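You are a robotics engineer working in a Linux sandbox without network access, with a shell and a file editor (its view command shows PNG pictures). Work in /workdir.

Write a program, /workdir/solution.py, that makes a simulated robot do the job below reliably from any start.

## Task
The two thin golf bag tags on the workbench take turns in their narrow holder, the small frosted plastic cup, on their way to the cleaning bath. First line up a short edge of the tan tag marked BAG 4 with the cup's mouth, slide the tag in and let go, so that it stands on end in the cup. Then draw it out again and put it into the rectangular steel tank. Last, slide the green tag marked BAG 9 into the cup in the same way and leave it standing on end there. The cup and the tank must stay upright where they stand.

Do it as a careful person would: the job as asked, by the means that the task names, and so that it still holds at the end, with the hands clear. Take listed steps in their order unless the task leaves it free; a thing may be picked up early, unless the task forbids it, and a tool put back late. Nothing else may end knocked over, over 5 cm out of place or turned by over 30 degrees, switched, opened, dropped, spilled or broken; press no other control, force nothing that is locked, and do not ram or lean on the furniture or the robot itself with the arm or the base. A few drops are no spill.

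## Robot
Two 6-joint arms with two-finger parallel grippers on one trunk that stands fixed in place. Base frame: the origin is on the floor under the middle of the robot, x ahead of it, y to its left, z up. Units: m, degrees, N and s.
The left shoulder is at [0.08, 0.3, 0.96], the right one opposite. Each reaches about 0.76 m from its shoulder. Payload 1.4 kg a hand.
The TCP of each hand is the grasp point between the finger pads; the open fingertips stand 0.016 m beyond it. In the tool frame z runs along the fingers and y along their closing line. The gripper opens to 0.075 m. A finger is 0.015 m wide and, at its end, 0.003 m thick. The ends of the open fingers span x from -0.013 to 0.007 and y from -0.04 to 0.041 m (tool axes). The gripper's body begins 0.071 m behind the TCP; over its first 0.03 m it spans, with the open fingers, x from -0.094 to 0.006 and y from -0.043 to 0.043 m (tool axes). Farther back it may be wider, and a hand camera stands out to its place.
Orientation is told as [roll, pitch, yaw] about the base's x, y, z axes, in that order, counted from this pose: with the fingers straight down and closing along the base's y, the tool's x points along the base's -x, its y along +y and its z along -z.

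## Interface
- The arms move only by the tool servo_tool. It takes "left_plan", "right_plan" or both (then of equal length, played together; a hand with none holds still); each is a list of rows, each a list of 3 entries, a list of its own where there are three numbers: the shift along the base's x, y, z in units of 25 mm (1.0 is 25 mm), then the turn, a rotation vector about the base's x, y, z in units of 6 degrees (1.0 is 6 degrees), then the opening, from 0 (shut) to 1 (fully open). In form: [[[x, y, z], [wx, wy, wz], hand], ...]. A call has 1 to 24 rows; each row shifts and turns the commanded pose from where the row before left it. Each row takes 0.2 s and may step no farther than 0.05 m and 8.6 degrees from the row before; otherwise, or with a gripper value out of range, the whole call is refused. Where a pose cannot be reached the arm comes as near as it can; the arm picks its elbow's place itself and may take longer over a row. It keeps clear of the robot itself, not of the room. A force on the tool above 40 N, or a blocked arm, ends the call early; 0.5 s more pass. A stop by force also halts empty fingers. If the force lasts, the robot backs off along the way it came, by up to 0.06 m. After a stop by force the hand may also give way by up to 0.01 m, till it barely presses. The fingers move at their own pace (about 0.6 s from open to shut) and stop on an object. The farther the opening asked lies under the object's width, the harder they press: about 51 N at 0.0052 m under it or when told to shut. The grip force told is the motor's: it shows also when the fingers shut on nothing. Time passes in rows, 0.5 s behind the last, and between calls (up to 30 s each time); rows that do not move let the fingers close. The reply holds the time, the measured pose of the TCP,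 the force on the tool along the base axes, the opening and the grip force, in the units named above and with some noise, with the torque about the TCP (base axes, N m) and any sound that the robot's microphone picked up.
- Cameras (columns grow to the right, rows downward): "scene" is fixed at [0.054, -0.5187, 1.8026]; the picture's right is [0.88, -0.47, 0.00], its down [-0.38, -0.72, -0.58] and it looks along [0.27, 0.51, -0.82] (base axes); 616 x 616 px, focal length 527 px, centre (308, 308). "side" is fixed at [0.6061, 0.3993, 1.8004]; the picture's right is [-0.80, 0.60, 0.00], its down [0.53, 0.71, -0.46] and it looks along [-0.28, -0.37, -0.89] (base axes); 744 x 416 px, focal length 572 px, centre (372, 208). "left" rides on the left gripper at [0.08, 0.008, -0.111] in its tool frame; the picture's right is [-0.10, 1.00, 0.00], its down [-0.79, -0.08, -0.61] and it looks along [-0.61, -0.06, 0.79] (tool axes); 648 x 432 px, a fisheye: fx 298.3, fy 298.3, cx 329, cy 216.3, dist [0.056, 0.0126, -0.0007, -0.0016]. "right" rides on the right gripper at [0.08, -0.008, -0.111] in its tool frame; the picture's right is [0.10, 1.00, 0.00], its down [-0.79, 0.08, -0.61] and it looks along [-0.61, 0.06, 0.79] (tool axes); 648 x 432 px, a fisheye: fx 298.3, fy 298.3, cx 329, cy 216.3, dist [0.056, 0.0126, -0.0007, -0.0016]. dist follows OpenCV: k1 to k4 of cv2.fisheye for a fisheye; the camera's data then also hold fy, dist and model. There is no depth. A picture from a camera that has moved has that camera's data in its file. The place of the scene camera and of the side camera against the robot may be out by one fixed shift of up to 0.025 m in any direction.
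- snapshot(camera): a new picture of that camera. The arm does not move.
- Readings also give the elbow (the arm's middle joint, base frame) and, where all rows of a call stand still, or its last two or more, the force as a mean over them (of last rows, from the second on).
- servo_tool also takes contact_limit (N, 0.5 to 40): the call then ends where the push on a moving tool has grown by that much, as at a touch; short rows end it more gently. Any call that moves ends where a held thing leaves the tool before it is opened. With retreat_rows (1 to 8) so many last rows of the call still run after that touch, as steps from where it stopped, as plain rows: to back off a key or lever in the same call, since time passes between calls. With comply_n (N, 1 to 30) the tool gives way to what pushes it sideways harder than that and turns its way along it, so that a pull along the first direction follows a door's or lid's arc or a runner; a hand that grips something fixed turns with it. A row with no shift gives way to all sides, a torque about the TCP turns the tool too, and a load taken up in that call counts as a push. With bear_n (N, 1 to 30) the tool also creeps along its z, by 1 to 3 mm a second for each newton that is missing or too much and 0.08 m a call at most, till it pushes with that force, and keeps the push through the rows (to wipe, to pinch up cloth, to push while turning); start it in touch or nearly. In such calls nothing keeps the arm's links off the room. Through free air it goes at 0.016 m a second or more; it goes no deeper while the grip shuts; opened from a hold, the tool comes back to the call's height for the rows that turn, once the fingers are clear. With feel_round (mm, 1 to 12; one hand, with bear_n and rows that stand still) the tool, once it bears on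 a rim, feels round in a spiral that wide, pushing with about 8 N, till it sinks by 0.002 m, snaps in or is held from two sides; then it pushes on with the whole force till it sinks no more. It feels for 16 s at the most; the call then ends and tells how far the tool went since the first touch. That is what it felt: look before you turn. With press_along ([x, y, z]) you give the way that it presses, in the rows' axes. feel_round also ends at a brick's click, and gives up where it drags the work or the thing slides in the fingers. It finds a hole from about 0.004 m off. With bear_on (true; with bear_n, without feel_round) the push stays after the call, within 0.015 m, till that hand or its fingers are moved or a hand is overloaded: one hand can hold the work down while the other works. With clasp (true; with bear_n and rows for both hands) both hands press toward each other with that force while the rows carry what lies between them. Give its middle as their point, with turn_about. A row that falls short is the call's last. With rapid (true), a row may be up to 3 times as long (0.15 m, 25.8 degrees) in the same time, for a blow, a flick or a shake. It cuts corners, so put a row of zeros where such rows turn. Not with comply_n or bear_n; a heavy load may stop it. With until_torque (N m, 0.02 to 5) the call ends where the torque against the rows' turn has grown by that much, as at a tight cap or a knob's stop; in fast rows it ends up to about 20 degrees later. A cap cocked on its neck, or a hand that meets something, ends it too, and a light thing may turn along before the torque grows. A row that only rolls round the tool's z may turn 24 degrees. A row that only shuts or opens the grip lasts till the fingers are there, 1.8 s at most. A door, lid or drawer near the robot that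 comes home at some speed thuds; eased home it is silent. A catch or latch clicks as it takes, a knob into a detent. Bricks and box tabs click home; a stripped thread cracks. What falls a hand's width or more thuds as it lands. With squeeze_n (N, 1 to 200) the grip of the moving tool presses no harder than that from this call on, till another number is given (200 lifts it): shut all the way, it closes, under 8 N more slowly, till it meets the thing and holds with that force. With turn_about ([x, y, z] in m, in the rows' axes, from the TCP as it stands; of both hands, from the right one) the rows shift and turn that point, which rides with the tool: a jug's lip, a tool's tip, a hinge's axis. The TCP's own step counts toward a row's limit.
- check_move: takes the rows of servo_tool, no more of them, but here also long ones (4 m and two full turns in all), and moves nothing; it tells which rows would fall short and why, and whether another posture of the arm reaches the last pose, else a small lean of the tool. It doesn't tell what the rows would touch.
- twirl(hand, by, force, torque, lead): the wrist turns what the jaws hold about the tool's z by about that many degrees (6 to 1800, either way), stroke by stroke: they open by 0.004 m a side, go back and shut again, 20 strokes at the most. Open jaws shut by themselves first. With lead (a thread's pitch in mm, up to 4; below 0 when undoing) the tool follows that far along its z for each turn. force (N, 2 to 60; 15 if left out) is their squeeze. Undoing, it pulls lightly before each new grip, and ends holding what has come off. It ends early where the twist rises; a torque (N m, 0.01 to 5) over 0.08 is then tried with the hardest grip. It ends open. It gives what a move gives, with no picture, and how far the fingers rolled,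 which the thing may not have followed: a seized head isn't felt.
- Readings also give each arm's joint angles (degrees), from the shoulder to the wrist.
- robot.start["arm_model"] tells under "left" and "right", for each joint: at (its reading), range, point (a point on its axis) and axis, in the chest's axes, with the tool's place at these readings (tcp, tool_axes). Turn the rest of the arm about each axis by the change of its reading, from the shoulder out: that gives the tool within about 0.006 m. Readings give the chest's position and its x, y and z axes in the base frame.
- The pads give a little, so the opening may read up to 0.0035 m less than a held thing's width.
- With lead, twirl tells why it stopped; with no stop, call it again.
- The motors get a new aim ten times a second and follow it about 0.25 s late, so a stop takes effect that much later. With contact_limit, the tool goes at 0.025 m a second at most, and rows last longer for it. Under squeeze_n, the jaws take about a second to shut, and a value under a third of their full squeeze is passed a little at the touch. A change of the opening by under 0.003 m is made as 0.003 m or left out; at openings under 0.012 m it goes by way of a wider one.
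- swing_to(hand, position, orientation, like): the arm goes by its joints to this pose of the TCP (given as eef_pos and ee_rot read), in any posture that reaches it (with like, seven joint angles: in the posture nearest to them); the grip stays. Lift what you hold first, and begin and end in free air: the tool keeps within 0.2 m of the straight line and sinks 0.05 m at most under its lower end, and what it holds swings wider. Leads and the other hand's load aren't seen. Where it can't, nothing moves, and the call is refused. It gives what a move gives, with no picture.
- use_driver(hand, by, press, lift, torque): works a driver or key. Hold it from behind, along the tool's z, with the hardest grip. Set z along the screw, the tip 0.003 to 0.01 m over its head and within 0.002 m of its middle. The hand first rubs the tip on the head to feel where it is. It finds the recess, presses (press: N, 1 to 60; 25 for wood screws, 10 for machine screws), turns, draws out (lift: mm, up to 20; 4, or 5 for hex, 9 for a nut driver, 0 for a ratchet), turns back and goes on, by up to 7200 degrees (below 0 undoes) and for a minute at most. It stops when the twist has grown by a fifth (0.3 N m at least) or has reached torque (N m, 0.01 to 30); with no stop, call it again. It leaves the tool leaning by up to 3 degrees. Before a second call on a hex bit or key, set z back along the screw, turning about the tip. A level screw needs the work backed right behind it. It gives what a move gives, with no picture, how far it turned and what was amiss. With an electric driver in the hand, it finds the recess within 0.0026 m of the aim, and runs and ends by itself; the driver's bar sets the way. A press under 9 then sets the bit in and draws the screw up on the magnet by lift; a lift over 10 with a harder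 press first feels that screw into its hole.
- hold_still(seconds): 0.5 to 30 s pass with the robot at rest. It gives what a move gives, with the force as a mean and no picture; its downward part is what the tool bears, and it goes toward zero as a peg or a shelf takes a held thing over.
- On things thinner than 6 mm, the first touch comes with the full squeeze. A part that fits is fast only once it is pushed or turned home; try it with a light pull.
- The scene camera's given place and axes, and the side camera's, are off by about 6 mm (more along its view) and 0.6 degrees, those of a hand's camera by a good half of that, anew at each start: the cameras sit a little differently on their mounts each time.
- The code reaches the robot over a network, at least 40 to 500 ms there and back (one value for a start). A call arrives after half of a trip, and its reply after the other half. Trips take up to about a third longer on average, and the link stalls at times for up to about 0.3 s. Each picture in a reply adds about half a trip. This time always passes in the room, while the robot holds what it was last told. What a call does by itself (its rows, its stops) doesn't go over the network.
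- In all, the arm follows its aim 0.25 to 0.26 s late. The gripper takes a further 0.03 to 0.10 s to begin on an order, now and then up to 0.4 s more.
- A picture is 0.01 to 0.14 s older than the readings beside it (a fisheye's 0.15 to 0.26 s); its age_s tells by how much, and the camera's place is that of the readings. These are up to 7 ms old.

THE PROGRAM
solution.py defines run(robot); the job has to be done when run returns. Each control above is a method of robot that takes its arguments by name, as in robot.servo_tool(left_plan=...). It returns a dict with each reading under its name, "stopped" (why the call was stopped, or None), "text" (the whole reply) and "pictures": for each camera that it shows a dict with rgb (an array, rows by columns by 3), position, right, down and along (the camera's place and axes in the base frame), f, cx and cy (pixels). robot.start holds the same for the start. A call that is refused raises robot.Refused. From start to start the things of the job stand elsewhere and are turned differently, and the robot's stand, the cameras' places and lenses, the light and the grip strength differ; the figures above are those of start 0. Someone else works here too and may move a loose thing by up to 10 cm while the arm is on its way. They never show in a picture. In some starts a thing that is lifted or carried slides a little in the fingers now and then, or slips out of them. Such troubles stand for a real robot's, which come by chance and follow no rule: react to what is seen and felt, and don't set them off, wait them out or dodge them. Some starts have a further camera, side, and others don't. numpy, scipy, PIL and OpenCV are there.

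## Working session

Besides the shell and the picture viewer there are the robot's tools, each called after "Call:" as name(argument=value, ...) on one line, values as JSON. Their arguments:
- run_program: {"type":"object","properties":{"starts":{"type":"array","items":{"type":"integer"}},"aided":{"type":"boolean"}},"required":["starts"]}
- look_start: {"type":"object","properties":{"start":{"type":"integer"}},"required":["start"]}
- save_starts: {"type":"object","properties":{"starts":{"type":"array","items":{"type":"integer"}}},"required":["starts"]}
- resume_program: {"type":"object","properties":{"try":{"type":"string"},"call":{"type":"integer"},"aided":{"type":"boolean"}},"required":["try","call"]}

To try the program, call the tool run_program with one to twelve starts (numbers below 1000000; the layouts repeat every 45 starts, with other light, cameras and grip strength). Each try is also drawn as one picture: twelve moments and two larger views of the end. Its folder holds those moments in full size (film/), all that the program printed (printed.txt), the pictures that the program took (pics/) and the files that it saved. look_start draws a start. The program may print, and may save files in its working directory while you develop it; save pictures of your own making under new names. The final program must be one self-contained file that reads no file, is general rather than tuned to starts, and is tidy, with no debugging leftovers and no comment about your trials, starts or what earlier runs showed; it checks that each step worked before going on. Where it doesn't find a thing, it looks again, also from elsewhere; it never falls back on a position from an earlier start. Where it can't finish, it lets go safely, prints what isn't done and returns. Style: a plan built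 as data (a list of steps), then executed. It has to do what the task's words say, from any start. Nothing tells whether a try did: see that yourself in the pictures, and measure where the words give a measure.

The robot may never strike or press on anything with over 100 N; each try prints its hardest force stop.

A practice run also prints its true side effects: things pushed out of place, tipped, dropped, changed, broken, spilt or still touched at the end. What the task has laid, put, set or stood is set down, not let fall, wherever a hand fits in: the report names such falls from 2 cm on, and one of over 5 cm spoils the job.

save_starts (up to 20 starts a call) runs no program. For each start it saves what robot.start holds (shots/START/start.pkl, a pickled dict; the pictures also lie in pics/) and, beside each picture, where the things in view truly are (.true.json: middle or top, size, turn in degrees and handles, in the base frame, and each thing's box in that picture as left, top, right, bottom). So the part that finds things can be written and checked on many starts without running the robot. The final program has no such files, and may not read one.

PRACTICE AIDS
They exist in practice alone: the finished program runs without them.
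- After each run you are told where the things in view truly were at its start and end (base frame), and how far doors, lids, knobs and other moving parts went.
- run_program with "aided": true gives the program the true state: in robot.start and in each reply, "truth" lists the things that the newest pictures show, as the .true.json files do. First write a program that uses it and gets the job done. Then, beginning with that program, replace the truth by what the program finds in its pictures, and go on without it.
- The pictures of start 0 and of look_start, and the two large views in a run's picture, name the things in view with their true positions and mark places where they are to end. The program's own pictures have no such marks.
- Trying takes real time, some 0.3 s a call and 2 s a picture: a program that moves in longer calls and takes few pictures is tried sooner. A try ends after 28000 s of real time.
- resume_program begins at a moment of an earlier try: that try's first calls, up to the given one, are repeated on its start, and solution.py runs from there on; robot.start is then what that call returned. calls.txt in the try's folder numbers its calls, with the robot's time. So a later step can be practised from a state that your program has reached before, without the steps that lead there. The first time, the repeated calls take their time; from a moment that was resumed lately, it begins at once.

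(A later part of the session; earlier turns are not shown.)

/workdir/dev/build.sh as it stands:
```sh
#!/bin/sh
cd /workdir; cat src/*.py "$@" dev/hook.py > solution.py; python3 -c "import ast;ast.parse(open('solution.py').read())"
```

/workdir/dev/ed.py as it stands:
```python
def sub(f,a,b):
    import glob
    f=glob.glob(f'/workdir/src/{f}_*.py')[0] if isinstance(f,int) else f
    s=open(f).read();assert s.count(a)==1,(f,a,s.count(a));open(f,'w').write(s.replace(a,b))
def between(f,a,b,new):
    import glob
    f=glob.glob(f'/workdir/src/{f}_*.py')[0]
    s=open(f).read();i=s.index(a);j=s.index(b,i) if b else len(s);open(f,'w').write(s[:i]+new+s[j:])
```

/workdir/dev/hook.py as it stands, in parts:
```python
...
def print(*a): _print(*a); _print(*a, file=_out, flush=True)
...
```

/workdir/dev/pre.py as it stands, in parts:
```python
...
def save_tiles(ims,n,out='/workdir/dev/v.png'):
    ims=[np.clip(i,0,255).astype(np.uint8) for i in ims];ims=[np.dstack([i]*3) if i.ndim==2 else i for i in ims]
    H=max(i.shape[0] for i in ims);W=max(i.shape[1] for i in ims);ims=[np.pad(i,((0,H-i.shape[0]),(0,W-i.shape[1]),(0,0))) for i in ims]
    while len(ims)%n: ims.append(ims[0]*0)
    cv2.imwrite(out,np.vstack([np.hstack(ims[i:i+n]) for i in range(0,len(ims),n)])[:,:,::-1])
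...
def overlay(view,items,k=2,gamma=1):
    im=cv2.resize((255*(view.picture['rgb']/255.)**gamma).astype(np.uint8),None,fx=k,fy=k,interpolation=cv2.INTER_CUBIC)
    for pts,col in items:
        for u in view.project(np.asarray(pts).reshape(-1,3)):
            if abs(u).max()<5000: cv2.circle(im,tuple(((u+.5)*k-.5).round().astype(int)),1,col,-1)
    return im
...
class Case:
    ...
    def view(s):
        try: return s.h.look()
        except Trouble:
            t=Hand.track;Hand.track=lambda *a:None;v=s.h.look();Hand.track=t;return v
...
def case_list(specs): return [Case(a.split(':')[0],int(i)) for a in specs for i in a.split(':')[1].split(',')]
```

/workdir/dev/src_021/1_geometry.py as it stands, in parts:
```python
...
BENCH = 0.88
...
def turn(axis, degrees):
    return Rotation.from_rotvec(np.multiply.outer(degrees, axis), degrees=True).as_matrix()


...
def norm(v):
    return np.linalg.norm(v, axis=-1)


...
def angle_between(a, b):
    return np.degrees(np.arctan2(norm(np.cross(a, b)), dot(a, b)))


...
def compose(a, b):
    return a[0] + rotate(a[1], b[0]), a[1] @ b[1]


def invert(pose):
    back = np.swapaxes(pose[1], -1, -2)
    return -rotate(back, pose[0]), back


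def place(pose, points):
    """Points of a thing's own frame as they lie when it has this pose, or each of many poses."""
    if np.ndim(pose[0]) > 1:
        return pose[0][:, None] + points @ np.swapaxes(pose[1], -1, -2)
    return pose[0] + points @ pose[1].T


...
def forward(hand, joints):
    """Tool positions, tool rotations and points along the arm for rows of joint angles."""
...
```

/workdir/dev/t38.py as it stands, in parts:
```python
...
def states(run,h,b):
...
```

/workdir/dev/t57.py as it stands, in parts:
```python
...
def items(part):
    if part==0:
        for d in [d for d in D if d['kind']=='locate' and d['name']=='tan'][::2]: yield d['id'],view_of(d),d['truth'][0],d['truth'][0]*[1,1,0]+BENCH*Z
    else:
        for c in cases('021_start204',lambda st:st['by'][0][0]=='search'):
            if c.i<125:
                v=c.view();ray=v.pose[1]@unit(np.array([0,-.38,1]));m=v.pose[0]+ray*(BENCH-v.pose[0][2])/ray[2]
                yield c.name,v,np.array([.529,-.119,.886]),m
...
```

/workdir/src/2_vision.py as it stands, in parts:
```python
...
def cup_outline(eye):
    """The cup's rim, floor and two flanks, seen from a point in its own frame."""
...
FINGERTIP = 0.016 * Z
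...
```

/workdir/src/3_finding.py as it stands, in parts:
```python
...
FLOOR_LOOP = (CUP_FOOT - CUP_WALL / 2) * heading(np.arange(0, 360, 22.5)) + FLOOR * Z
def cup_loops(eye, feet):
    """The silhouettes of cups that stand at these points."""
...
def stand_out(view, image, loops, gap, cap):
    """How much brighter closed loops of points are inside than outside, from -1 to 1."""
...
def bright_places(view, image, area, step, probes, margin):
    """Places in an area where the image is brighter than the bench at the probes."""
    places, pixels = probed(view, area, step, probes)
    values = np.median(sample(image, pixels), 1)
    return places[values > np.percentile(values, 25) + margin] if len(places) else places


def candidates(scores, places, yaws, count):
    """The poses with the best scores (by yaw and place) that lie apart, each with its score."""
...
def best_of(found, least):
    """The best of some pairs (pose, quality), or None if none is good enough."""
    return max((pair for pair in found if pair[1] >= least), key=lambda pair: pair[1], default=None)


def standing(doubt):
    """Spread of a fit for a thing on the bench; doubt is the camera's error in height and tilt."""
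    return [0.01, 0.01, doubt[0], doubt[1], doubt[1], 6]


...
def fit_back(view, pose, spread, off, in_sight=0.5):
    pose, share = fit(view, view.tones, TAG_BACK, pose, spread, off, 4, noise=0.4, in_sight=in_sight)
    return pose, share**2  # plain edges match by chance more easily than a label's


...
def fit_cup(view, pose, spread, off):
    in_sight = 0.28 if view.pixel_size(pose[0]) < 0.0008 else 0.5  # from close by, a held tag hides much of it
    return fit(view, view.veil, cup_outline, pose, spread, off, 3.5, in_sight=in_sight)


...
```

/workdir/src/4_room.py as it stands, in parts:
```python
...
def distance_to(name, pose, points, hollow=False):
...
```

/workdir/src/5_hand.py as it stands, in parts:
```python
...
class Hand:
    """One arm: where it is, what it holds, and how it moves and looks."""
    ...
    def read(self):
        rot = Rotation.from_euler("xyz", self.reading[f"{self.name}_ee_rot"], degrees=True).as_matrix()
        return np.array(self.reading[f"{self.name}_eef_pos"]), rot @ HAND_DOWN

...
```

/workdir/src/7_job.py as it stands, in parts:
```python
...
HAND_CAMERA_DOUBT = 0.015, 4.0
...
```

View /workdir/runs/023_start204/film.png

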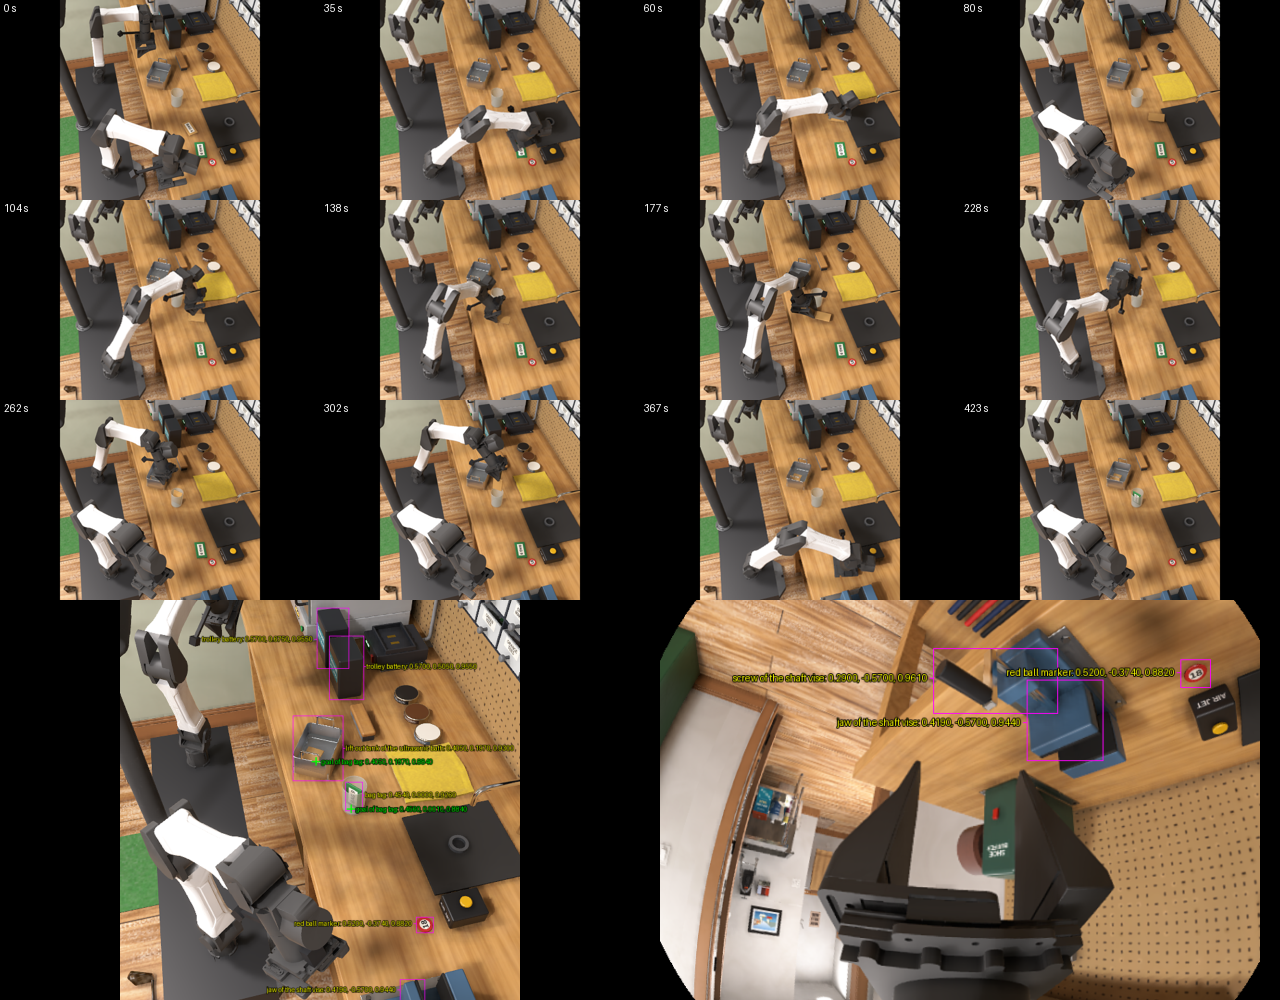

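```bash
cd /workdir && sed -n 1,120p runs/023_start204/trace.txt | cut -c1-150 | grep -v "route gaps\|choose"
```

```text
[5]   survey {'green': (479, -285), 'cup': (445, 15), 'tank': (396, 216)}
pick up the tan tag
[7]   survey {}
[8]   travel r [ 200. -520. 1130.] az -55 tilt 30 slack 8 miss [-0.9 -1.3  2.3]
[10]   survey {}
[12]   travel r [ 472.2  -38.5 1026.6] az 31 tilt 30 slack 15 miss [-4.2  1.5  2.8]
[13]   find tan 1.0
[13]   learn tan [ 515.7 -110.1  882.8] yaw 155 lean [ 2.  -7.7] off [-0.   1.1  1.   1.3  0.1 -0.5]
[14]   travel r [ 463.1 -120.5 1027.3] az 23 tilt 20 slack 13 miss [-2.9  2.7  4.1]
[16]   survey {'green': (479, -285)}
[17]   find tan 1.0
[17]   learn tan [ 511.7 -115.3  882.5] yaw 157 lean [ 0.6 -5.1] off [-0.   0.9  1.3  2.5  0.9  1.2]
[18]   travel r [ 490.6 -106.4  947.3] az -23 tilt 30 slack 29 miss [-2.   0.4  5.8]
[19]    fit_tag 1.00
[19]   learn tan [ 504.2 -113.5  880. ] yaw -23 lean [ 0.2 -4.3] off [-0.   0.6  1.3  3.5  1.4  1.4]
[21]   move r [ 483.1 -104.7  912.8] miss [-1.6  0.1 -1.3] [-0.2  0.3 -0.2] F [2.1, 2.0, -0.2]
[22]    fit_tag 1.00
[22]   learn tan [ 500.4 -114.8  881. ] yaw -22 lean [ 0.4 -3.4] off [-0.   0.4  1.4  4.2  1.7  1.8]
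[23]   move r [ 479.3 -106.2  902.8] miss [-0.4  1.3  0.7] [-0.  -0.1 -0.1] F [6.6, 4.7, 1.0]
[24]    fit_tag 1.00
[24]   learn tan [ 498.  -115.4  880.5] yaw -22 lean [ 0.2 -3.1] off [-0.   0.2  1.4  4.9  2.1  2.1]
[25]   move r [ 476.8 -107.   892.8] miss [-0.3  1.2  0.6] [ 0.1  0.  -0.2] F [3.2, 1.1, 1.0]
[26]   opening 0 0.0487
[28]    fit_tag 0.83
[28]    fit_tag 0.67
[28]    fit_tag 0.60
[28]    fit_tag 0.65
[28]    fit_tag 0.48
[28]   grip [-16.7  -1.6  19.9] [-2.4 52.6 -0.9] w 0.0487
[29]   travel r [ 398.7 -105.6  937.1] az -31 tilt 33 slack 36 miss [0.2 3.3 5.8]
[30]    fit_tag 0.58
[30]    fit_tag 0.95
[30]   grip [-26.7 -12.5  14.3] [-0.5 69.   1.5] w 0.0487
[31]   move r [401.4 -96.3 904.3] miss [-1.4  1.9 -0.7] [ 0.   0.  -0.1] F [4.9, 4.1, 0.3]
[32]   move r [401.4 -96.3 893.3] miss [-0.3  1.7  0.1] [ 0.3 -0.1 -0.3] F [-0.7, 1.8, 3.4]
[33]   opening 0.0627 0.0629
[35]   travel r [ 367.3 -134.  1027. ] az 27 tilt 20 slack 26 miss [-2.4  2.3 -6.5]
[37]   survey {'green': (461, -290), 'cup': (429, 9), 'tank': (380, 208)}
[38]   find tan 1.0
[38]   learn tan [ 428.7 -105.6  878.9] yaw 150 lean [0.  2.9] off [0.1 0.6 1.  3.9 1.4 2. ]
[39]   travel r [392.1 -84.7 943.6] az 150 tilt -20 slack 16 miss [-2.   1.1  2. ]
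[40]    fit_tag 0.96
[40]   learn tan [ 433.9 -105.5  877.6] yaw 149 lean [1.1 1.8] off [0.1 0.7 1.  3.4 0.6 1. ]
[42]   move r [397.7 -84.1 910.3] miss [-3.2  0.4 -2.3] [0.  0.2 0.4] F [-3.7, -2.6, -0.2]
[43]    fit_tag 1.00
[43]   learn tan [ 435.3 -108.9  878.5] yaw 149 lean [-0.2  1. ] off [0.1 0.7 0.9 3.3 0.3 0.5]
[45]   move r [399.3 -86.9 900.2] miss [-0.7 -0.3 -0.9] [-0.  -0.   0.1] F [-0.3, 0.7, -2.3]
[46]    fit_tag 1.00
[46]   learn tan [ 434.9 -108.7  880. ] yaw 149 lean [-0.2 -0.7] off [0.1 0.7 0.8 3.5 0.3 0.6]
[47]   move r [399.  -86.8 892.2] miss [-0.3  0.9  1.7] [ 0.5 -0.2  0. ] F [-0.7, 1.0, 3.5]
[48]   opening 0 0.0487
[50]    fit_tag 0.93
[50]   grip [34.  -0.8 28.8] [2.1 5.4 0.5] w 0.0487
stand the tan tag in the cup
[52]   survey {'green': (477, -279), 'cup': (444, 19), 'tank': (396, 220)}
[53]    fit_tag 0.93
[53]   grip [33.9 -0.7 28.8] [2.2 5.5 0.4] w 0.0487
[55]   travel r [ 451.9  -57.7 1070.1] az 57 tilt 75 slack 53 miss [-5.4  1.7 -1. ]
[57]   move r [ 451.9  -57.7 1070.1] miss [-0.4  0.5  1.1] [-0.1 -0.  -0.1] F [3.7, 1.2, -0.3]
[58]    fit_tag 0.85
[58]    fit_tag 0.75
[58]    fit_tag 0.85
[58]    fit_tag 0.54
[58]    fit_tag 0.33
[58]   grip [36.8 -0.5 26.2] [ 5.2 -0.   1.7] w 0.0487
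[58]    fit_cup 0.90
[58]   learn cup [436.2   0.9 879.3] yaw 0 lean [-0.   1.1] off [0.1 0.7 0.7 3.3 0.5 1.1]
[59]   move r [ 448.   -70.8 1072.9] miss [0.5 0.1 0.1] [-0.1 -0.  -0.4] F [-1.3, 0.2, -1.4]
[60]    fit_tag 1.00
[60]   grip [34.2 -0.4 27.6] [-0.1  7.1 -0.6] w 0.0487
[60]    fit_cup 0.92
[60]   learn cup [438.   -0.6 879.1] yaw 0 lean [-0.3  0.3] off [0.1 0.8 0.7 3.3 0.5 1.2]
[61]   travel r [ 417.2  -21.2 1068.7] az 45 tilt 77 slack 51 miss [-3.6  0.5  0.9]
[63]   move r [ 417.2  -21.2 1056.7] miss [-0.4 -1.6  3.3] [-0.  -0.2 -1.1] F [2.2, 0.6, -0.7]
[64]    fit_tag 0.96
[64]   grip [34.7 -0.5 27.5] [0.9 3.8 0. ] w 0.0487
[64]    fit_cup 0.89
[64]   learn cup [432.5  -1.1 881. ] yaw 0 lean [-0.5 -1.1] off [0.1 0.7 0.7 3.4 0.5 0.9]
[66]   move r [ 413.6  -20.  1060.1] miss [-0.   0.9  0.6] [-0.1  0.2 -0.2] F [3.9, 1.5, 0.3]
[67]    fit_tag 1.00
[67]   grip [34.3 -0.4 27.4] [ 1.3  6.8 -0.6] w 0.0487
[67]    fit_cup 1.00
[67]   learn cup [433.5   2.8 879.8] yaw 0 lean [-0.3  0.7] off [0.1 0.7 0.8 3.3 0.5 1. ]
[68]   move r [ 413.5  -18.  1057.5] miss [-0.5 -1.   0.6] [-0.3 -0.3 -0.1] F [3.1, 2.2, 0.4]
[69]    fit_tag 1.00
[69]   grip [34.7 -0.5 27.8] [-0.1  2.6 -0.5] w 0.0487
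[69]    fit_cup 0.85
[69]   learn cup [432.5  -1.9 880.7] yaw 0 lean [-0.4 -0.5] off [0.1 0.7 0.8 3.4 0.5 0.8]
[72]   move r [ 421.   -13.1 1060.2] miss [ 0.2 -0.5 -0.5] [-0.1  0.1 -0. ] F [-0.3, 1.8, 0.2]
[73]    fit_tag 1.00
[73]   grip [34.4 -0.4 28.1] [-0.8  5.1 -0.8] w 0.0487
[74]   move r [ 418.9  -14.1 1051.2] miss [-0.7  1.1 -1.5] [-0.1  0.2  0.1] F [3.5, 2.0, 1.4]
[77]   lower r True miss [-0.5 -0.1  1.8]
[78]   move r [ 418.9  -14.1 1013.2] miss [-0.3  0.4 -1.2] [-0.1 -0.   0. ] F [-0.2, -0.7, 2.1]
[79]   move r [418.9 -14.1 989.7] miss [-0.7 -0.9  0.1] [-0.1 -0.  -0.1] F [0.6, 1.3, 2.2]
[80]   lower r True miss [-0.   0.3  0.6]
[81]   opening 0.055 0.0547
```

```bash
cd /workdir && grep -h "  grip" runs/016_*/trace.txt runs/020_*/trace.txt runs/021_*/trace.txt | python -c "
import sys,re,numpy as np
R=[]
for l in sys.stdin:
    a,b=re.findall(r'\[([^\]]*)\]',l)[1:3];w=float(l.split()[-1])
    if w>.03: R.append([*map(float,a.split()),*map(float,b.split())])
R=np.array(R);print(len(R));print(np.round(np.percentile(R,[0,1,50,99,100],0),1))
"
cat > dev/t59.py <<'E'
exec(open('/workdir/dev/pre.py').read())
tot=[];
for d in sorted(glob.glob('/workdir/runs/02[01]_*')):
    S=pickle.load(open(d+'/states.pkl','rb'));pts=[];prev=None
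    for i,st in sorted(S.items()):
        if st['tag'] and st['reading'][st['hand']+'_gripper_width']>.03 and 'tank' in st['things']:
            h=Hand.__new__(Hand);h.__dict__.update(name=st['hand'],reading=st['reading'],offsets=st['offsets'])
            if prev and prev[0]==st['tag']:
                J=np.linspace(prev[1],h.joints,30);P=compose(forward(h.name,J+h.offsets),st['grip'])[0]
                L=norm(np.diff(P,axis=0));q=P[1:].copy();q[:,2]=BENCH+.03
                over=distance_to('tank',st['things']['tank'],q)<0
                pts.append([L.sum(),L[over].sum(),L[q[:,0]<.36].sum()])
            prev=(st['tag'],h.joints)
        else: prev=None
    a=np.sum(pts,0);tot.append(a);print(os.path.basename(d),a,end='; ')
print(np.sum(tot,0))
E
python dev/t59.py
```

```text
436
[[-26.4  -0.7   4.7  -2.   -3.   -1.4]
 [-14.5  -0.7  13.3  -1.8  -2.3  -1.1]
 [ 34.9   0.1  28.   -0.7  -0.4   0. ]
 [ 36.8   1.2  29.1   1.1  59.7   1.6]
 [ 36.8   1.3  31.6   2.6  61.7  14.5]]
020_start12 [0.866 0.    0.136]; 020_start135 [0.896 0.    0.172]; 020_start144 [1.132 0.    0.462]; 020_start154 [1.137 0.    0.263]; 020_start156 [1.037 0.    0.378]; 020_start171 [0.844 0.    0.   ]; 020_start28 [0.913 0.    0.313]; 020_start59 [1.183 0.    0.228]; 021_start184 [0.559 0.    0.032]; 021_start185 [0.655 0.    0.   ]; 021_start191 [0.663 0.    0.041]; 021_start197 [0.705 0.    0.   ]; 021_start203 [0.648 0.    0.   ]; 021_start204 [0. 0. 0.]; 021_start205 [0.661 0.    0.047]; 021_start207 [0.882 0.    0.   ]; 021_start209 [0.835 0.    0.   ]; 021_start210 [0.859 0.    0.   ]; [14.474  0.     2.071]
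```

```bash
cd /workdir && cat > dev/e32.py <<'E'
exec(open('dev/ed.py').read())
between(5,'        found = []\n        for swivel','    def learn','''        found, either_side = [], self.tag in self.room.overturned
        for swivel in (0, 15, -15, 30, -30):
            guess = compose((FINGERTIP - turn(Y, swivel) @ FINGERTIP, turn(Y, swivel)), self.grip)
            seen, match = fit_tag(view, self.tag, compose(self.pose, guess), [0.008] * 3 + [8] * 3, 0.016, either_side)
            grip = compose(invert(self.pose), seen)
            if abs(grip[0][1]) < 0.0035:  # midway between the fingers
                found.append((grip, match))
                if match > 0.9:
                    break
        best = best_of(found, 0.7)
        self.grip_seen = bool(best)
        if best:
            self.grip = best[0]

''')
E
python dev/e32.py && cat > dev/backs.py <<'E'

# dev: hand cameras may use only the outer edges of the tags, as if both lay face down
_label, _find_label = fit_label, find_label
def fit_tag(view, name, pose, spread, off, either_side): return fit_back(view, pose, spread, off)
def find_label(view, name, area, doubt):
    f = _find_label(view, name, area, doubt)
    return f and view.dist is not None and best_of([fit_back(view, f[0], standing(doubt), .004, .8)], .92) or (f if view.dist is None else None)
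E
sh dev/build.sh dev/backs.py
```

```text
(no output)
```

Call:
run_program(starts=[214,217,218])

```text
start 214: the program ran to its end; ended at 355 s after 180 calls; force stops 0; side effects: none; picture: runs/024_start214/film.png
truly, at the start (base frame, m): bag tag middle [0.386, -0.104, 0.882], turned 57.0 degrees; dosing cup top [0.537, 0.042, 0.884], turned 166.0 degrees; ultrasonic pot top [0.493, 0.222, 0.884], turned 148.0 degrees; bag tag middle [0.456, -0.244, 0.882], turned 4.0 degrees; screw of the shaft vise middle [0.29, -0.47, 0.961], turned to 0.0 degrees (shut 0.0, open 2880.0); jaw of the shaft vise middle [0.419, -0.47, 0.944], slid to 0.0 (shut 0.0, open 0.048); lift-out tank of the ultrasonic bath middle [0.493, 0.222, 0.93], turned 148.0 degrees; wooden shoe brush middle [0.57, 0.4, 0.899], turned -90.0 degrees; red ball marker middle [0.52, -0.302, 0.882], turned 90.0 degrees; clear dosing cup middle [0.537, 0.042, 0.925], turned 166.0 degrees; trolley battery middle [0.57, 0.605, 0.955], turned -90.0 degrees; blow button of the air compressor middle [0.615, -0.265, 0.932], slid to -0.0 (shut 0.0, open 0.003); polishing cloth middle [0.702, 0.168, 0.883], its own corners [[0.603, 0.271, 0.884], [0.597, 0.074, 0.883], [0.796, 0.068, 0.883], [0.802, 0.265, 0.884]], 100% lying open
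truly, at the end (base frame, m): bag tag middle [0.515, 0.225, 0.905], turned -21.0 degrees; dosing cup top [0.533, 0.045, 0.884], turned 166.0 degrees; ultrasonic pot top [0.493, 0.222, 0.884], turned 148.0 degrees; bag tag middle [0.53, 0.043, 0.926], turned 32.0 degrees; screw of the shaft vise middle [0.29, -0.47, 0.961], turned to 0.0 degrees (shut 0.0, open 2880.0); jaw of the shaft vise middle [0.419, -0.47, 0.944], slid to 0.0 (shut 0.0, open 0.048); trolley battery middle [0.57, 0.605, 0.955], turned -90.0 degrees; wooden shoe brush middle [0.57, 0.4, 0.899], turned -90.0 degrees
truly, parts that move: screw of the shaft vise turns from 0 (shut) to 2880 (open) degrees: 0 at the start, 0 to 0 on the way, 0 at the end; jaw of the shaft vise slides from 0 (shut) to 48 (open) mm: 0 at the start, 0 to 0 on the way, 0 at the end; blow button of the air compressor slides from 0 (shut) to 3 (open) mm: -0 at the start, -0 to -0 on the way, -0 at the end; black tees drawer of the parts cabinet slides from 0 (shut) to 110 (open) mm: 0 at the start, 0 to 0 on the way, 0 at the end; orange tees drawer of the parts cabinet slides from 0 (shut) to 110 (open) mm: 0 at the start, 0 to 0 on the way, 0 at the end; tan tees drawer of the parts cabinet slides from 0 (shut) to 110 (open) mm: 0 at the start, 0 to 0 on the way, 0 at the end; green tees drawer of the parts cabinet slides from 0 (shut) to 110 (open) mm: 0 at the start, 0 to 0 on the way, 0 at the end; yellow tees drawer of the parts cabinet slides from 0 (shut) to 110 (open) mm: 0 at the start, 0 to 0 on the way, 0 at the end
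pick up the tan tag
stand the tan tag in the cup
draw the tan tag out of the cup
put the tan tag into the tank
pick up the green tag
stand the green tag in the cup
Done.
calls 180 cpu 98

start 217: the program ran to its end; ended at 459 s after 247 calls; force stops 0; side effects: none; picture: runs/024_start217/film.png
truly, at the start (base frame, m): bag tag middle [0.395, -0.207, 0.882], turned 139.0 degrees; dosing cup top [0.413, 0.065, 0.884], turned -154.0 degrees; ultrasonic pot top [0.43, 0.308, 0.884], turned -39.0 degrees; bag tag middle [0.383, -0.106, 0.882], turned 162.0 degrees; screw of the shaft vise middle [0.29, -0.37, 0.961], turned to 0.0 degrees (shut 0.0, open 2880.0); lift-out tank of the ultrasonic bath middle [0.43, 0.308, 0.93], turned -39.0 degrees; jaw of the shaft vise middle [0.419, -0.37, 0.944], slid to 0.0 (shut 0.0, open 0.048); clear dosing cup middle [0.413, 0.065, 0.925], turned -154.0 degrees; wooden shoe brush middle [0.57, 0.5, 0.899], turned -90.0 degrees; red ball marker middle [0.52, -0.26, 0.882], turned 90.0 degrees; polishing cloth middle [0.702, 0.268, 0.883], its own corners [[0.603, 0.371, 0.884], [0.597, 0.174, 0.883], [0.796, 0.168, 0.883], [0.802, 0.365, 0.884]], 100% lying open
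truly, at the end (base frame, m): dosing cup top [0.414, 0.063, 0.884], turned -154.0 degrees; ultrasonic pot top [0.43, 0.308, 0.884], turned -39.0 degrees; bag tag middle [0.418, 0.066, 0.926], turned 53.0 degrees; screw of the shaft vise middle [0.29, -0.37, 0.961], turned to 0.0 degrees (shut 0.0, open 2880.0); jaw of the shaft vise middle [0.419, -0.37, 0.944], slid to 0.0 (shut 0.0, open 0.048); lift-out tank of the ultrasonic bath middle [0.43, 0.308, 0.93], turned -39.0 degrees; wooden shoe brush middle [0.57, 0.5, 0.899], turned -90.0 degrees; trolley battery middle [0.57, 0.705, 0.955], turned -90.0 degrees
truly, parts that move: screw of the shaft vise turns from 0 (shut) to 2880 (open) degrees: 0 at the start, 0 to 0 on the way, 0 at the end; jaw of the shaft vise slides from 0 (shut) to 48 (open) mm: 0 at the start, 0 to 0 on the way, 0 at the end; blow button of the air compressor slides from 0 (shut) to 3 (open) mm: -0 at the start, -0 to -0 on the way, -0 at the end
pick up the tan tag
stand the tan tag in the cup
  trouble: the right arm stopped: stopped in row 4 (right hand): the held thing left the tool; the commanded pose is now the measured one
  stock tan bench at call 24
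pick up the tan tag
stand the tan tag in the cup
  trouble: the right arm stopped: stopped in row 4 (right hand): the held thing left the tool; the commanded pose is now the measured one
  stock tan bench at call 47
pick up the tan tag
  trouble: the tan tag is not seen under the hand
  stock tan bench at call 83
pick up the tan tag
stand the tan tag in the cup
draw the tan tag out of the cup
put the tan tag into the tank
pick up the green tag
stand the green tag in the cup
Done.
calls 247 cpu 171

start 218: the program ran to its end; ended at 333 s after 180 calls; force stops 0; side effects: none; picture: runs/024_start218/film.png
truly, at the start (base frame, m): bag tag middle [0.416, -0.202, 0.882], turned 79.0 degrees; dosing cup top [0.507, -0.015, 0.884], turned 130.0 degrees; ultrasonic pot top [0.42, 0.268, 0.884], turned 43.0 degrees; bag tag middle [0.398, -0.095, 0.882], turned 17.0 degrees; screw of the shaft vise middle [0.29, -0.57, 0.961], turned to 0.0 degrees (shut 0.0, open 2880.0); lift-out tank of the ultrasonic bath middle [0.42, 0.268, 0.93], turned 43.0 degrees; jaw of the shaft vise middle [0.419, -0.57, 0.944], slid to 0.0 (shut 0.0, open 0.048); wooden shoe brush middle [0.57, 0.3, 0.899], turned -90.0 degrees; trolley battery middle [0.57, 0.505, 0.955], turned -90.0 degrees; clear dosing cup middle [0.507, -0.015, 0.925], turned 130.0 degrees; blow button of the air compressor middle [0.615, -0.365, 0.932], slid to -0.0 (shut 0.0, open 0.003); red ball marker middle [0.52, -0.217, 0.882], turned 90.0 degrees
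truly, at the end (base frame, m): bag tag middle [0.423, 0.243, 0.905], turned -137.0 degrees; dosing cup top [0.505, -0.014, 0.884], turned 129.0 degrees; ultrasonic pot top [0.42, 0.268, 0.884], turned 43.0 degrees; bag tag middle [0.504, -0.014, 0.926], turned -33.0 degrees; screw of the shaft vise middle [0.29, -0.57, 0.961], turned to 0.0 degrees (shut 0.0, open 2880.0); jaw of the shaft vise middle [0.419, -0.57, 0.944], slid to 0.0 (shut 0.0, open 0.048); lift-out tank of the ultrasonic bath middle [0.42, 0.268, 0.93], turned 43.0 degrees; trolley battery middle [0.57, 0.505, 0.955], turned -90.0 degrees; trolley battery middle [0.57, 0.675, 0.955], turned -90.0 degrees
truly, parts that move: screw of the shaft vise turns from 0 (shut) to 2880 (open) degrees: 0 at the start, 0 to 0 on the way, 0 at the end; jaw of the shaft vise slides from 0 (shut) to 48 (open) mm: 0 at the start, 0 to 0 on the way, 0 at the end; blow button of the air compressor slides from 0 (shut) to 3 (open) mm: -0 at the start, -0 to -0 on the way, -0 at the end; black tees drawer of the parts cabinet slides from 0 (shut) to 110 (open) mm: 0 at the start, 0 to 0 on the way, 0 at the end; orange tees drawer of the parts cabinet slides from 0 (shut) to 110 (open) mm: 0 at the start, 0 to 0 on the way, 0 at the end; tan tees drawer of the parts cabinet slides from 0 (shut) to 110 (open) mm: 0 at the start, 0 to 0 on the way, 0 at the end; green tees drawer of the parts cabinet slides from 0 (shut) to 110 (open) mm: 0 at the start, 0 to 0 on the way, 0 at the end; power switch of the battery charger turns from -7 (shut) to 7 (open) degrees: -7 at the start, -7 to -7 on the way, -7 at the end
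pick up the tan tag
stand the tan tag in the cup
draw the tan tag out of the cup
  trouble: the cup is not where it was seen
  stock tan cup at call 72
draw the tan tag out of the cup
put the tan tag into the tank
pick up the green tag
stand the green tag in the cup
Done.
calls 180 cpu 99
```

```bash
cd /workdir && sed -n 1,135p runs/024_start217/trace.txt | cut -c1-130 | grep -v "route gaps\|choose\|survey\|fit_tag\|travel"; echo; grep -n "not where it was seen" -B28 -A8 runs/024_start218/trace.txt | cut -c1-130| grep -v "route gaps\|choose"
```

```text
pick up the tan tag
[5]   find tan 1.0
[5]   learn tan [ 395.9 -205.7  882.2] yaw 141 lean [-0.8  1.7] off [-0.  -0.5 -0.6 -0.6  0.1 -0.3]
[7]   learn tan [ 404.2 -205.   882.1] yaw 140 lean [-1.   1.5] off [ 0.  -0.3 -0.6 -1.4 -0.3 -1.8]
[9]   move r [ 372.1 -177.7  914.8] miss [-0.2 -0.6 -2.4] [-0.3  0.3  0.2] F [2.7, 2.4, -0.9]
[10]   learn tan [ 405.9 -207.5  882.5] yaw 139 lean [-0.1  0.6] off [-0.  -0.3 -0.6 -1.5 -0.4 -2.2]
[11]   move r [ 374.1 -179.8  904.2] miss [ 0.  -0.1 -1.1] [ 0.1 -0.1  0.1] F [0.8, 1.8, 1.7]
[12]   learn tan [ 406.  -206.9  882.4] yaw 139 lean [-0.2 -0.1] off [-0.  -0.3 -0.6 -1.5 -0.4 -2.2]
[13]   move r [ 374.2 -179.2  894.6] miss [ 0.3 -0.1  3.4] [ 0.1 -0.2 -0.2] F [-1.1, 0.5, 3.2]
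[14]   opening 0 0.0486
[16]   grip [34.9 -1.  29.4] [2.  3.9 0.2] w 0.0486
stand the tan tag in the cup
[19]   grip [35.  -1.1 29.5] [1.9 3.6 0.2] w 0.0486
[20]   ! stopped in row 4 (right hand): the held thing left the tool; the commanded pose is now the measured one []
  trouble: the right arm stopped: stopped in row 4 (right hand): the held thing left the tool; the commanded pose is now the measu
[21]   opening 0.012 0.0119
  stock tan bench at call 24
pick up the tan tag
[29]   find tan 1.0
[29]   learn tan [ 405.5 -199.4  882.4] yaw 136 lean [ 0.4 -1. ] off [-0.  -0.1 -0.8 -1.5 -0.5 -2. ]
[31]   learn tan [ 407.7 -199.1  882.7] yaw 137 lean [0.7 0.2] off [-0.  -0.1 -0.8 -1.6 -0.5 -2.1]
[32]   move r [ 377.  -170.2  915.4] miss [ 1.4 -0.1  0.1] [ 0.1  0.1 -0.2] F [-0.5, 0.9, 0.9]
[33]   learn tan [ 409.  -200.1  882.5] yaw 137 lean [-0.5  0.2] off [-0.  -0.1 -0.8 -1.6 -0.5 -2.1]
[34]   move r [ 378.4 -171.2  904.2] miss [-0.7  0.2 -0.5] [ 0.1  0.1 -0.1] F [-0.2, -0.1, 1.7]
[35]   learn tan [ 409.1 -200.   882.5] yaw 136 lean [ 0.  -0.1] off [-0.  -0.1 -0.8 -1.6 -0.5 -2.1]
[36]   move r [ 378.6 -171.   894.8] miss [-0.8 -0.1  2.9] [-0.2 -0.2  0.2] F [0.0, 1.0, 4.7]
[37]   opening 0 0.0486
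[39]   grip [35.8 -0.7 29.4] [2.  3.9 0.8] w 0.0486
stand the tan tag in the cup
[42]   grip [35.9 -0.7 29.4] [1.8 3.5 0.7] w 0.0486
[43]   ! stopped in row 4 (right hand): the held thing left the tool; the commanded pose is now the measured one []
  trouble: the right arm stopped: stopped in row 4 (right hand): the held thing left the tool; the commanded pose is now the measu
[44]   opening 0.012 0.0119
  stock tan bench at call 47
pick up the tan tag
[52]   find tan 1.0
[52]   learn tan [ 392.2 -174.9  884.6] yaw 148 lean [0.7 1.2] off [-0.  -0.1 -0.6 -1.9 -0.6 -1.8]
[54]   learn tan [ 393.9 -175.4  884.6] yaw -32 lean [0.  0.8] off [-0.  -0.1 -0.6 -2.  -0.7 -1.7]
[56]   move r [ 417.2 -190.2  917.4] miss [-2.  -0.5 -1.2] [-0.   0.4  0.1] F [-4.9, -1.2, -1.4]
[57]   learn tan [ 395.  -175.4  884.1] yaw -33 lean [-0.2  0.1] off [-0.   0.  -0.6 -2.1 -0.7 -1.8]
[60]   move r [ 418.3 -190.3  905.9] miss [-1.   0.5 -0.1] [-0.1  0.   0.1] F [0.5, 0.1, 0.6]
[61]   learn tan [ 395.  -174.8  883.4] yaw -32 lean [-0.2  0.1] off [-0.   0.1 -0.7 -2.1 -0.7 -1.8]
[62]   move r [ 418.3 -189.7  895.7] miss [0.9 0.5 2.3] [ 0.  -0.1 -0.2] F [0.7, 0.7, 1.7]
[63]   opening 0 0.0486
[65]   grip [29.2 -0.9  9. ] [ 0.1 30.   0.1] w 0.0486
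[67]   grip [29.  -0.1  9. ] [-4.1 30.3 -1.1] w 0.0486
[68]   move r [ 426.2 -184.2  905.3] miss [2.8 0.3 2.6] [ 0.3 -0.5  0.1] F [3.7, 0.0, 0.5]
[69]   move r [ 426.2 -184.2  894.3] miss [2.8 0.8 4.8] [ 0.2 -0.5  0.2] F [3.4, 0.2, 5.2]
[70]   opening 0.0626 0.0626
[75]   find tan 1.0
[75]   learn tan [ 434.7 -210.2  881.7] yaw 104 lean [-0.3 -1.5] off [-0.   0.2 -0.8 -1.9 -0.7 -2. ]
[77]   learn tan [ 433.7 -210.5  882. ] yaw 104 lean [-0.7  0.5] off [-0.   0.1 -0.7 -2.  -0.7 -2. ]
[79]   move r [ 423.4 -169.7  914.7] miss [0.8 0.4 1.2] [ 0.2 -0.2 -0. ] F [0.4, 0.8, 1.5]
  trouble: the tan tag is not seen under the hand
  stock tan bench at call 83

73-[45]   travel l [ 413.2   41.8 1028.7] az -35 tilt 50 slack 63 miss [-1.   2.3  3.3]
74-[47]   survey {'green': (407, -103), 'cup': (518, -21), 'tank': (429, 271)}
75-[48]   find cup 0.57
76-[48]   learn cup [ 669.  -189.9  880.3] yaw 10 lean [7. 6.] off [-0.  -0.1 -0.1 -0.6 -0.1  0.9]
77-[48]   in cup tan None
79-[49]   travel r [ 200. -520. 1130.] az -55 tilt 30 slack 4 miss [ 0.5 -2.3  1.1]
82-[50]   travel l [ 525.5  -85.  1049.4] az -39 tilt 50 slack 3 miss [0.4 2.  1.8]
83-[52]   survey {'green': (407, -102), 'tank': (431, 268)}
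84-[53]   find cup None
87-[54]   travel l [ 489.6  -56.2 1069. ] az -39 tilt 50 slack 16 miss [1.9 0.1 2.3]
88-[56]   survey {'green': (407, -102), 'tank': (429, 272)}
89-[57]   find cup None
92-[58]   travel l [ 508.1 -143.8 1010. ] az -19 tilt 60 slack 13 miss [-2.3  1.4  5.9]
93-[60]   survey {'green': (407, -102), 'tank': (429, 271)}
94-[61]   find cup None
97-[62]   travel l [ 525.5  -85.  1049.4] az -39 tilt 50 slack 3 miss [ 1.3 -1.7 -5.7]
98-[64]   survey {'green': (407, -102), 'tank': (430, 267)}
99-[65]   find cup None
100:  trouble: the cup is not where it was seen
101-[67]   survey {'cup': (519, -16)}
103-[68]   travel r [ 200. -520. 1130.] az -55 tilt 30 slack 4 miss [-0.2 -1.9  1. ]
106-[69]   travel l [ 478.6   50.  1029. ] az -65 tilt 40 slack 25 miss [ 1.5 -0.3 -5.9]
107-[71]   survey {'green': (407, -103), 'cup': (518, -22), 'tank': (430, 268)}
108-[72]   find cup 0.53
```

```bash
cd /workdir && cat > dev/t60.py <<'E'
exec(open('/workdir/dev/pre.py').read())
ims=[]
for c in case_list(sys.argv[1:]):
    v=c.view();area=(np.append(c.things['cup'][0][:2],BENCH),(.14,.14));doubt=HAND_CAMERA_DOUBT
    places = bright_places(v, v.veil, area, 0.004, FLOOR_LOOP[::4] * [0.6, 0.6, 1], 5)
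    silhouette = stand_out(v, v.veil, cup_loops(v.pose[0], places), 0.004, 10)
    floor = stand_out(v, v.veil, places[:, None] + FLOOR_LOOP, 0.004, 10)
    items=[];print(c.name,'prior',area[0],'eye',v.pose[0])
    for (pose, score),col in zip(candidates(np.sqrt(np.maximum(silhouette, 0) * np.maximum(floor, 0))[None], places, [0.0], 5),[(255,0,0),(0,255,0),(0,0,255),(255,255,0),(255,0,255)]):
        p, share = fit_cup(v, pose, standing(doubt), 0.005);print('  ',pose[0],'%.2f'%score,p[0],'%.2f'%share,'lean %.1f'%angle_between(p[1][:,2],Z),'dist %.2f'%norm(p[0]-v.pose[0]))
        items.append((place(p,cup_outline(place(invert(p),v.pose[0])).points),col))
    ims+=[overlay(v,items,k=1.2),cv2.resize(np.clip(v.veil*3+100,0,255),None,fx=1.2,fy=1.2)]
save_tiles(ims,2)
E
python dev/t60.py 024_start218:48,72; grep -n "" runs/024_start218/trace.txt | sed -n 108,135p | cut -c1-130| grep -v "route gaps\|choose"
```

```text
024_start218:48 prior [ 0.518 -0.022  0.88 ] eye [0.306 0.128 1.04 ]
   [ 0.542 -0.05   0.88 ] 0.78 [ 0.535 -0.046  0.881] 0.43 lean 2.3 dist 0.33
   [ 0.65  -0.098  0.88 ] 0.56 [ 0.661 -0.108  0.878] 0.36 lean 2.8 dist 0.46
   [ 0.618 -0.074  0.88 ] 0.48 [ 0.611 -0.066  0.88 ] 0.34 lean 1.6 dist 0.40
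   [ 0.434 -0.122  0.88 ] 0.46 [ 0.439 -0.126  0.875] 0.33 lean 0.9 dist 0.33
   [ 0.638 -0.162  0.88 ] 0.45 [ 0.656 -0.178  0.872] 0.67 lean 9.2 dist 0.49
024_start218:72 prior [ 0.518 -0.022  0.88 ] eye [0.431 0.172 1.056]
   [ 0.522 -0.042  0.88 ] 0.72 [ 0.526 -0.035  0.886] 0.62 lean 6.9 dist 0.28
   [ 0.402 -0.114  0.88 ] 0.54 [ 0.399 -0.108  0.883] 0.30 lean 3.7 dist 0.33
   [ 0.622 -0.162  0.88 ] 0.44 [ 0.639 -0.191  0.859] 0.50 lean 11.8 dist 0.46
   [ 0.538 -0.126  0.88 ] 0.42 [ 0.544 -0.13   0.871] 0.29 lean 4.0 dist 0.37
108:[72]   find cup 0.53
109:[72]   learn cup [523.  -46.2 881.7] yaw 6 lean [ 5.9 -3.5] off [ 0.   0.5  0.  -1.4 -0.4  6.3]
110:[72]   in cup tan (0.22, 'top', array([10.2,  3.2, 88. ]), 'facing', 28)
111:  stock tan cup at call 72
112:draw the tan tag out of the cup
115:[73]   travel r [ 200. -520. 1130.] az -55 tilt 30 slack 4 miss [-0.3 -1.8  0.9]
117:[74]   travel r [ 200. -520. 1130.] az -55 tilt 30 slack 4 miss [-0.3 -1.8  0.9]
120:[75]   travel l [ 473.5   14.4 1030.7] az -57 tilt 40 slack 24 miss [-1.8  0.9 -7.7]
121:[77]   survey {'green': (412, -126), 'cup': (523, -46), 'tank': (434, 244)}
122:[78]   find cup None
125:[79]   travel l [ 423.9   90.3 1045.2] az -57 tilt 50 slack 52 miss [-0.   1.2 -2.6]
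126:[81]   survey {'green': (412, -126), 'cup': (523, -46), 'tank': (434, 247)}
127:[82]   find cup None
130:[83]   travel l [ 403.6  -18.7 1025.7] az -17 tilt 50 slack 55 miss [-2.7  1.   0.7]
131:[85]   survey {'green': (412, -126), 'cup': (523, -45), 'tank': (434, 247)}
132:[86]   find cup None
135:[87]   travel l [ 508.1   76.1 1025.7] az -87 tilt 50 slack 10 miss [-1.5  1.8  2.9]
```

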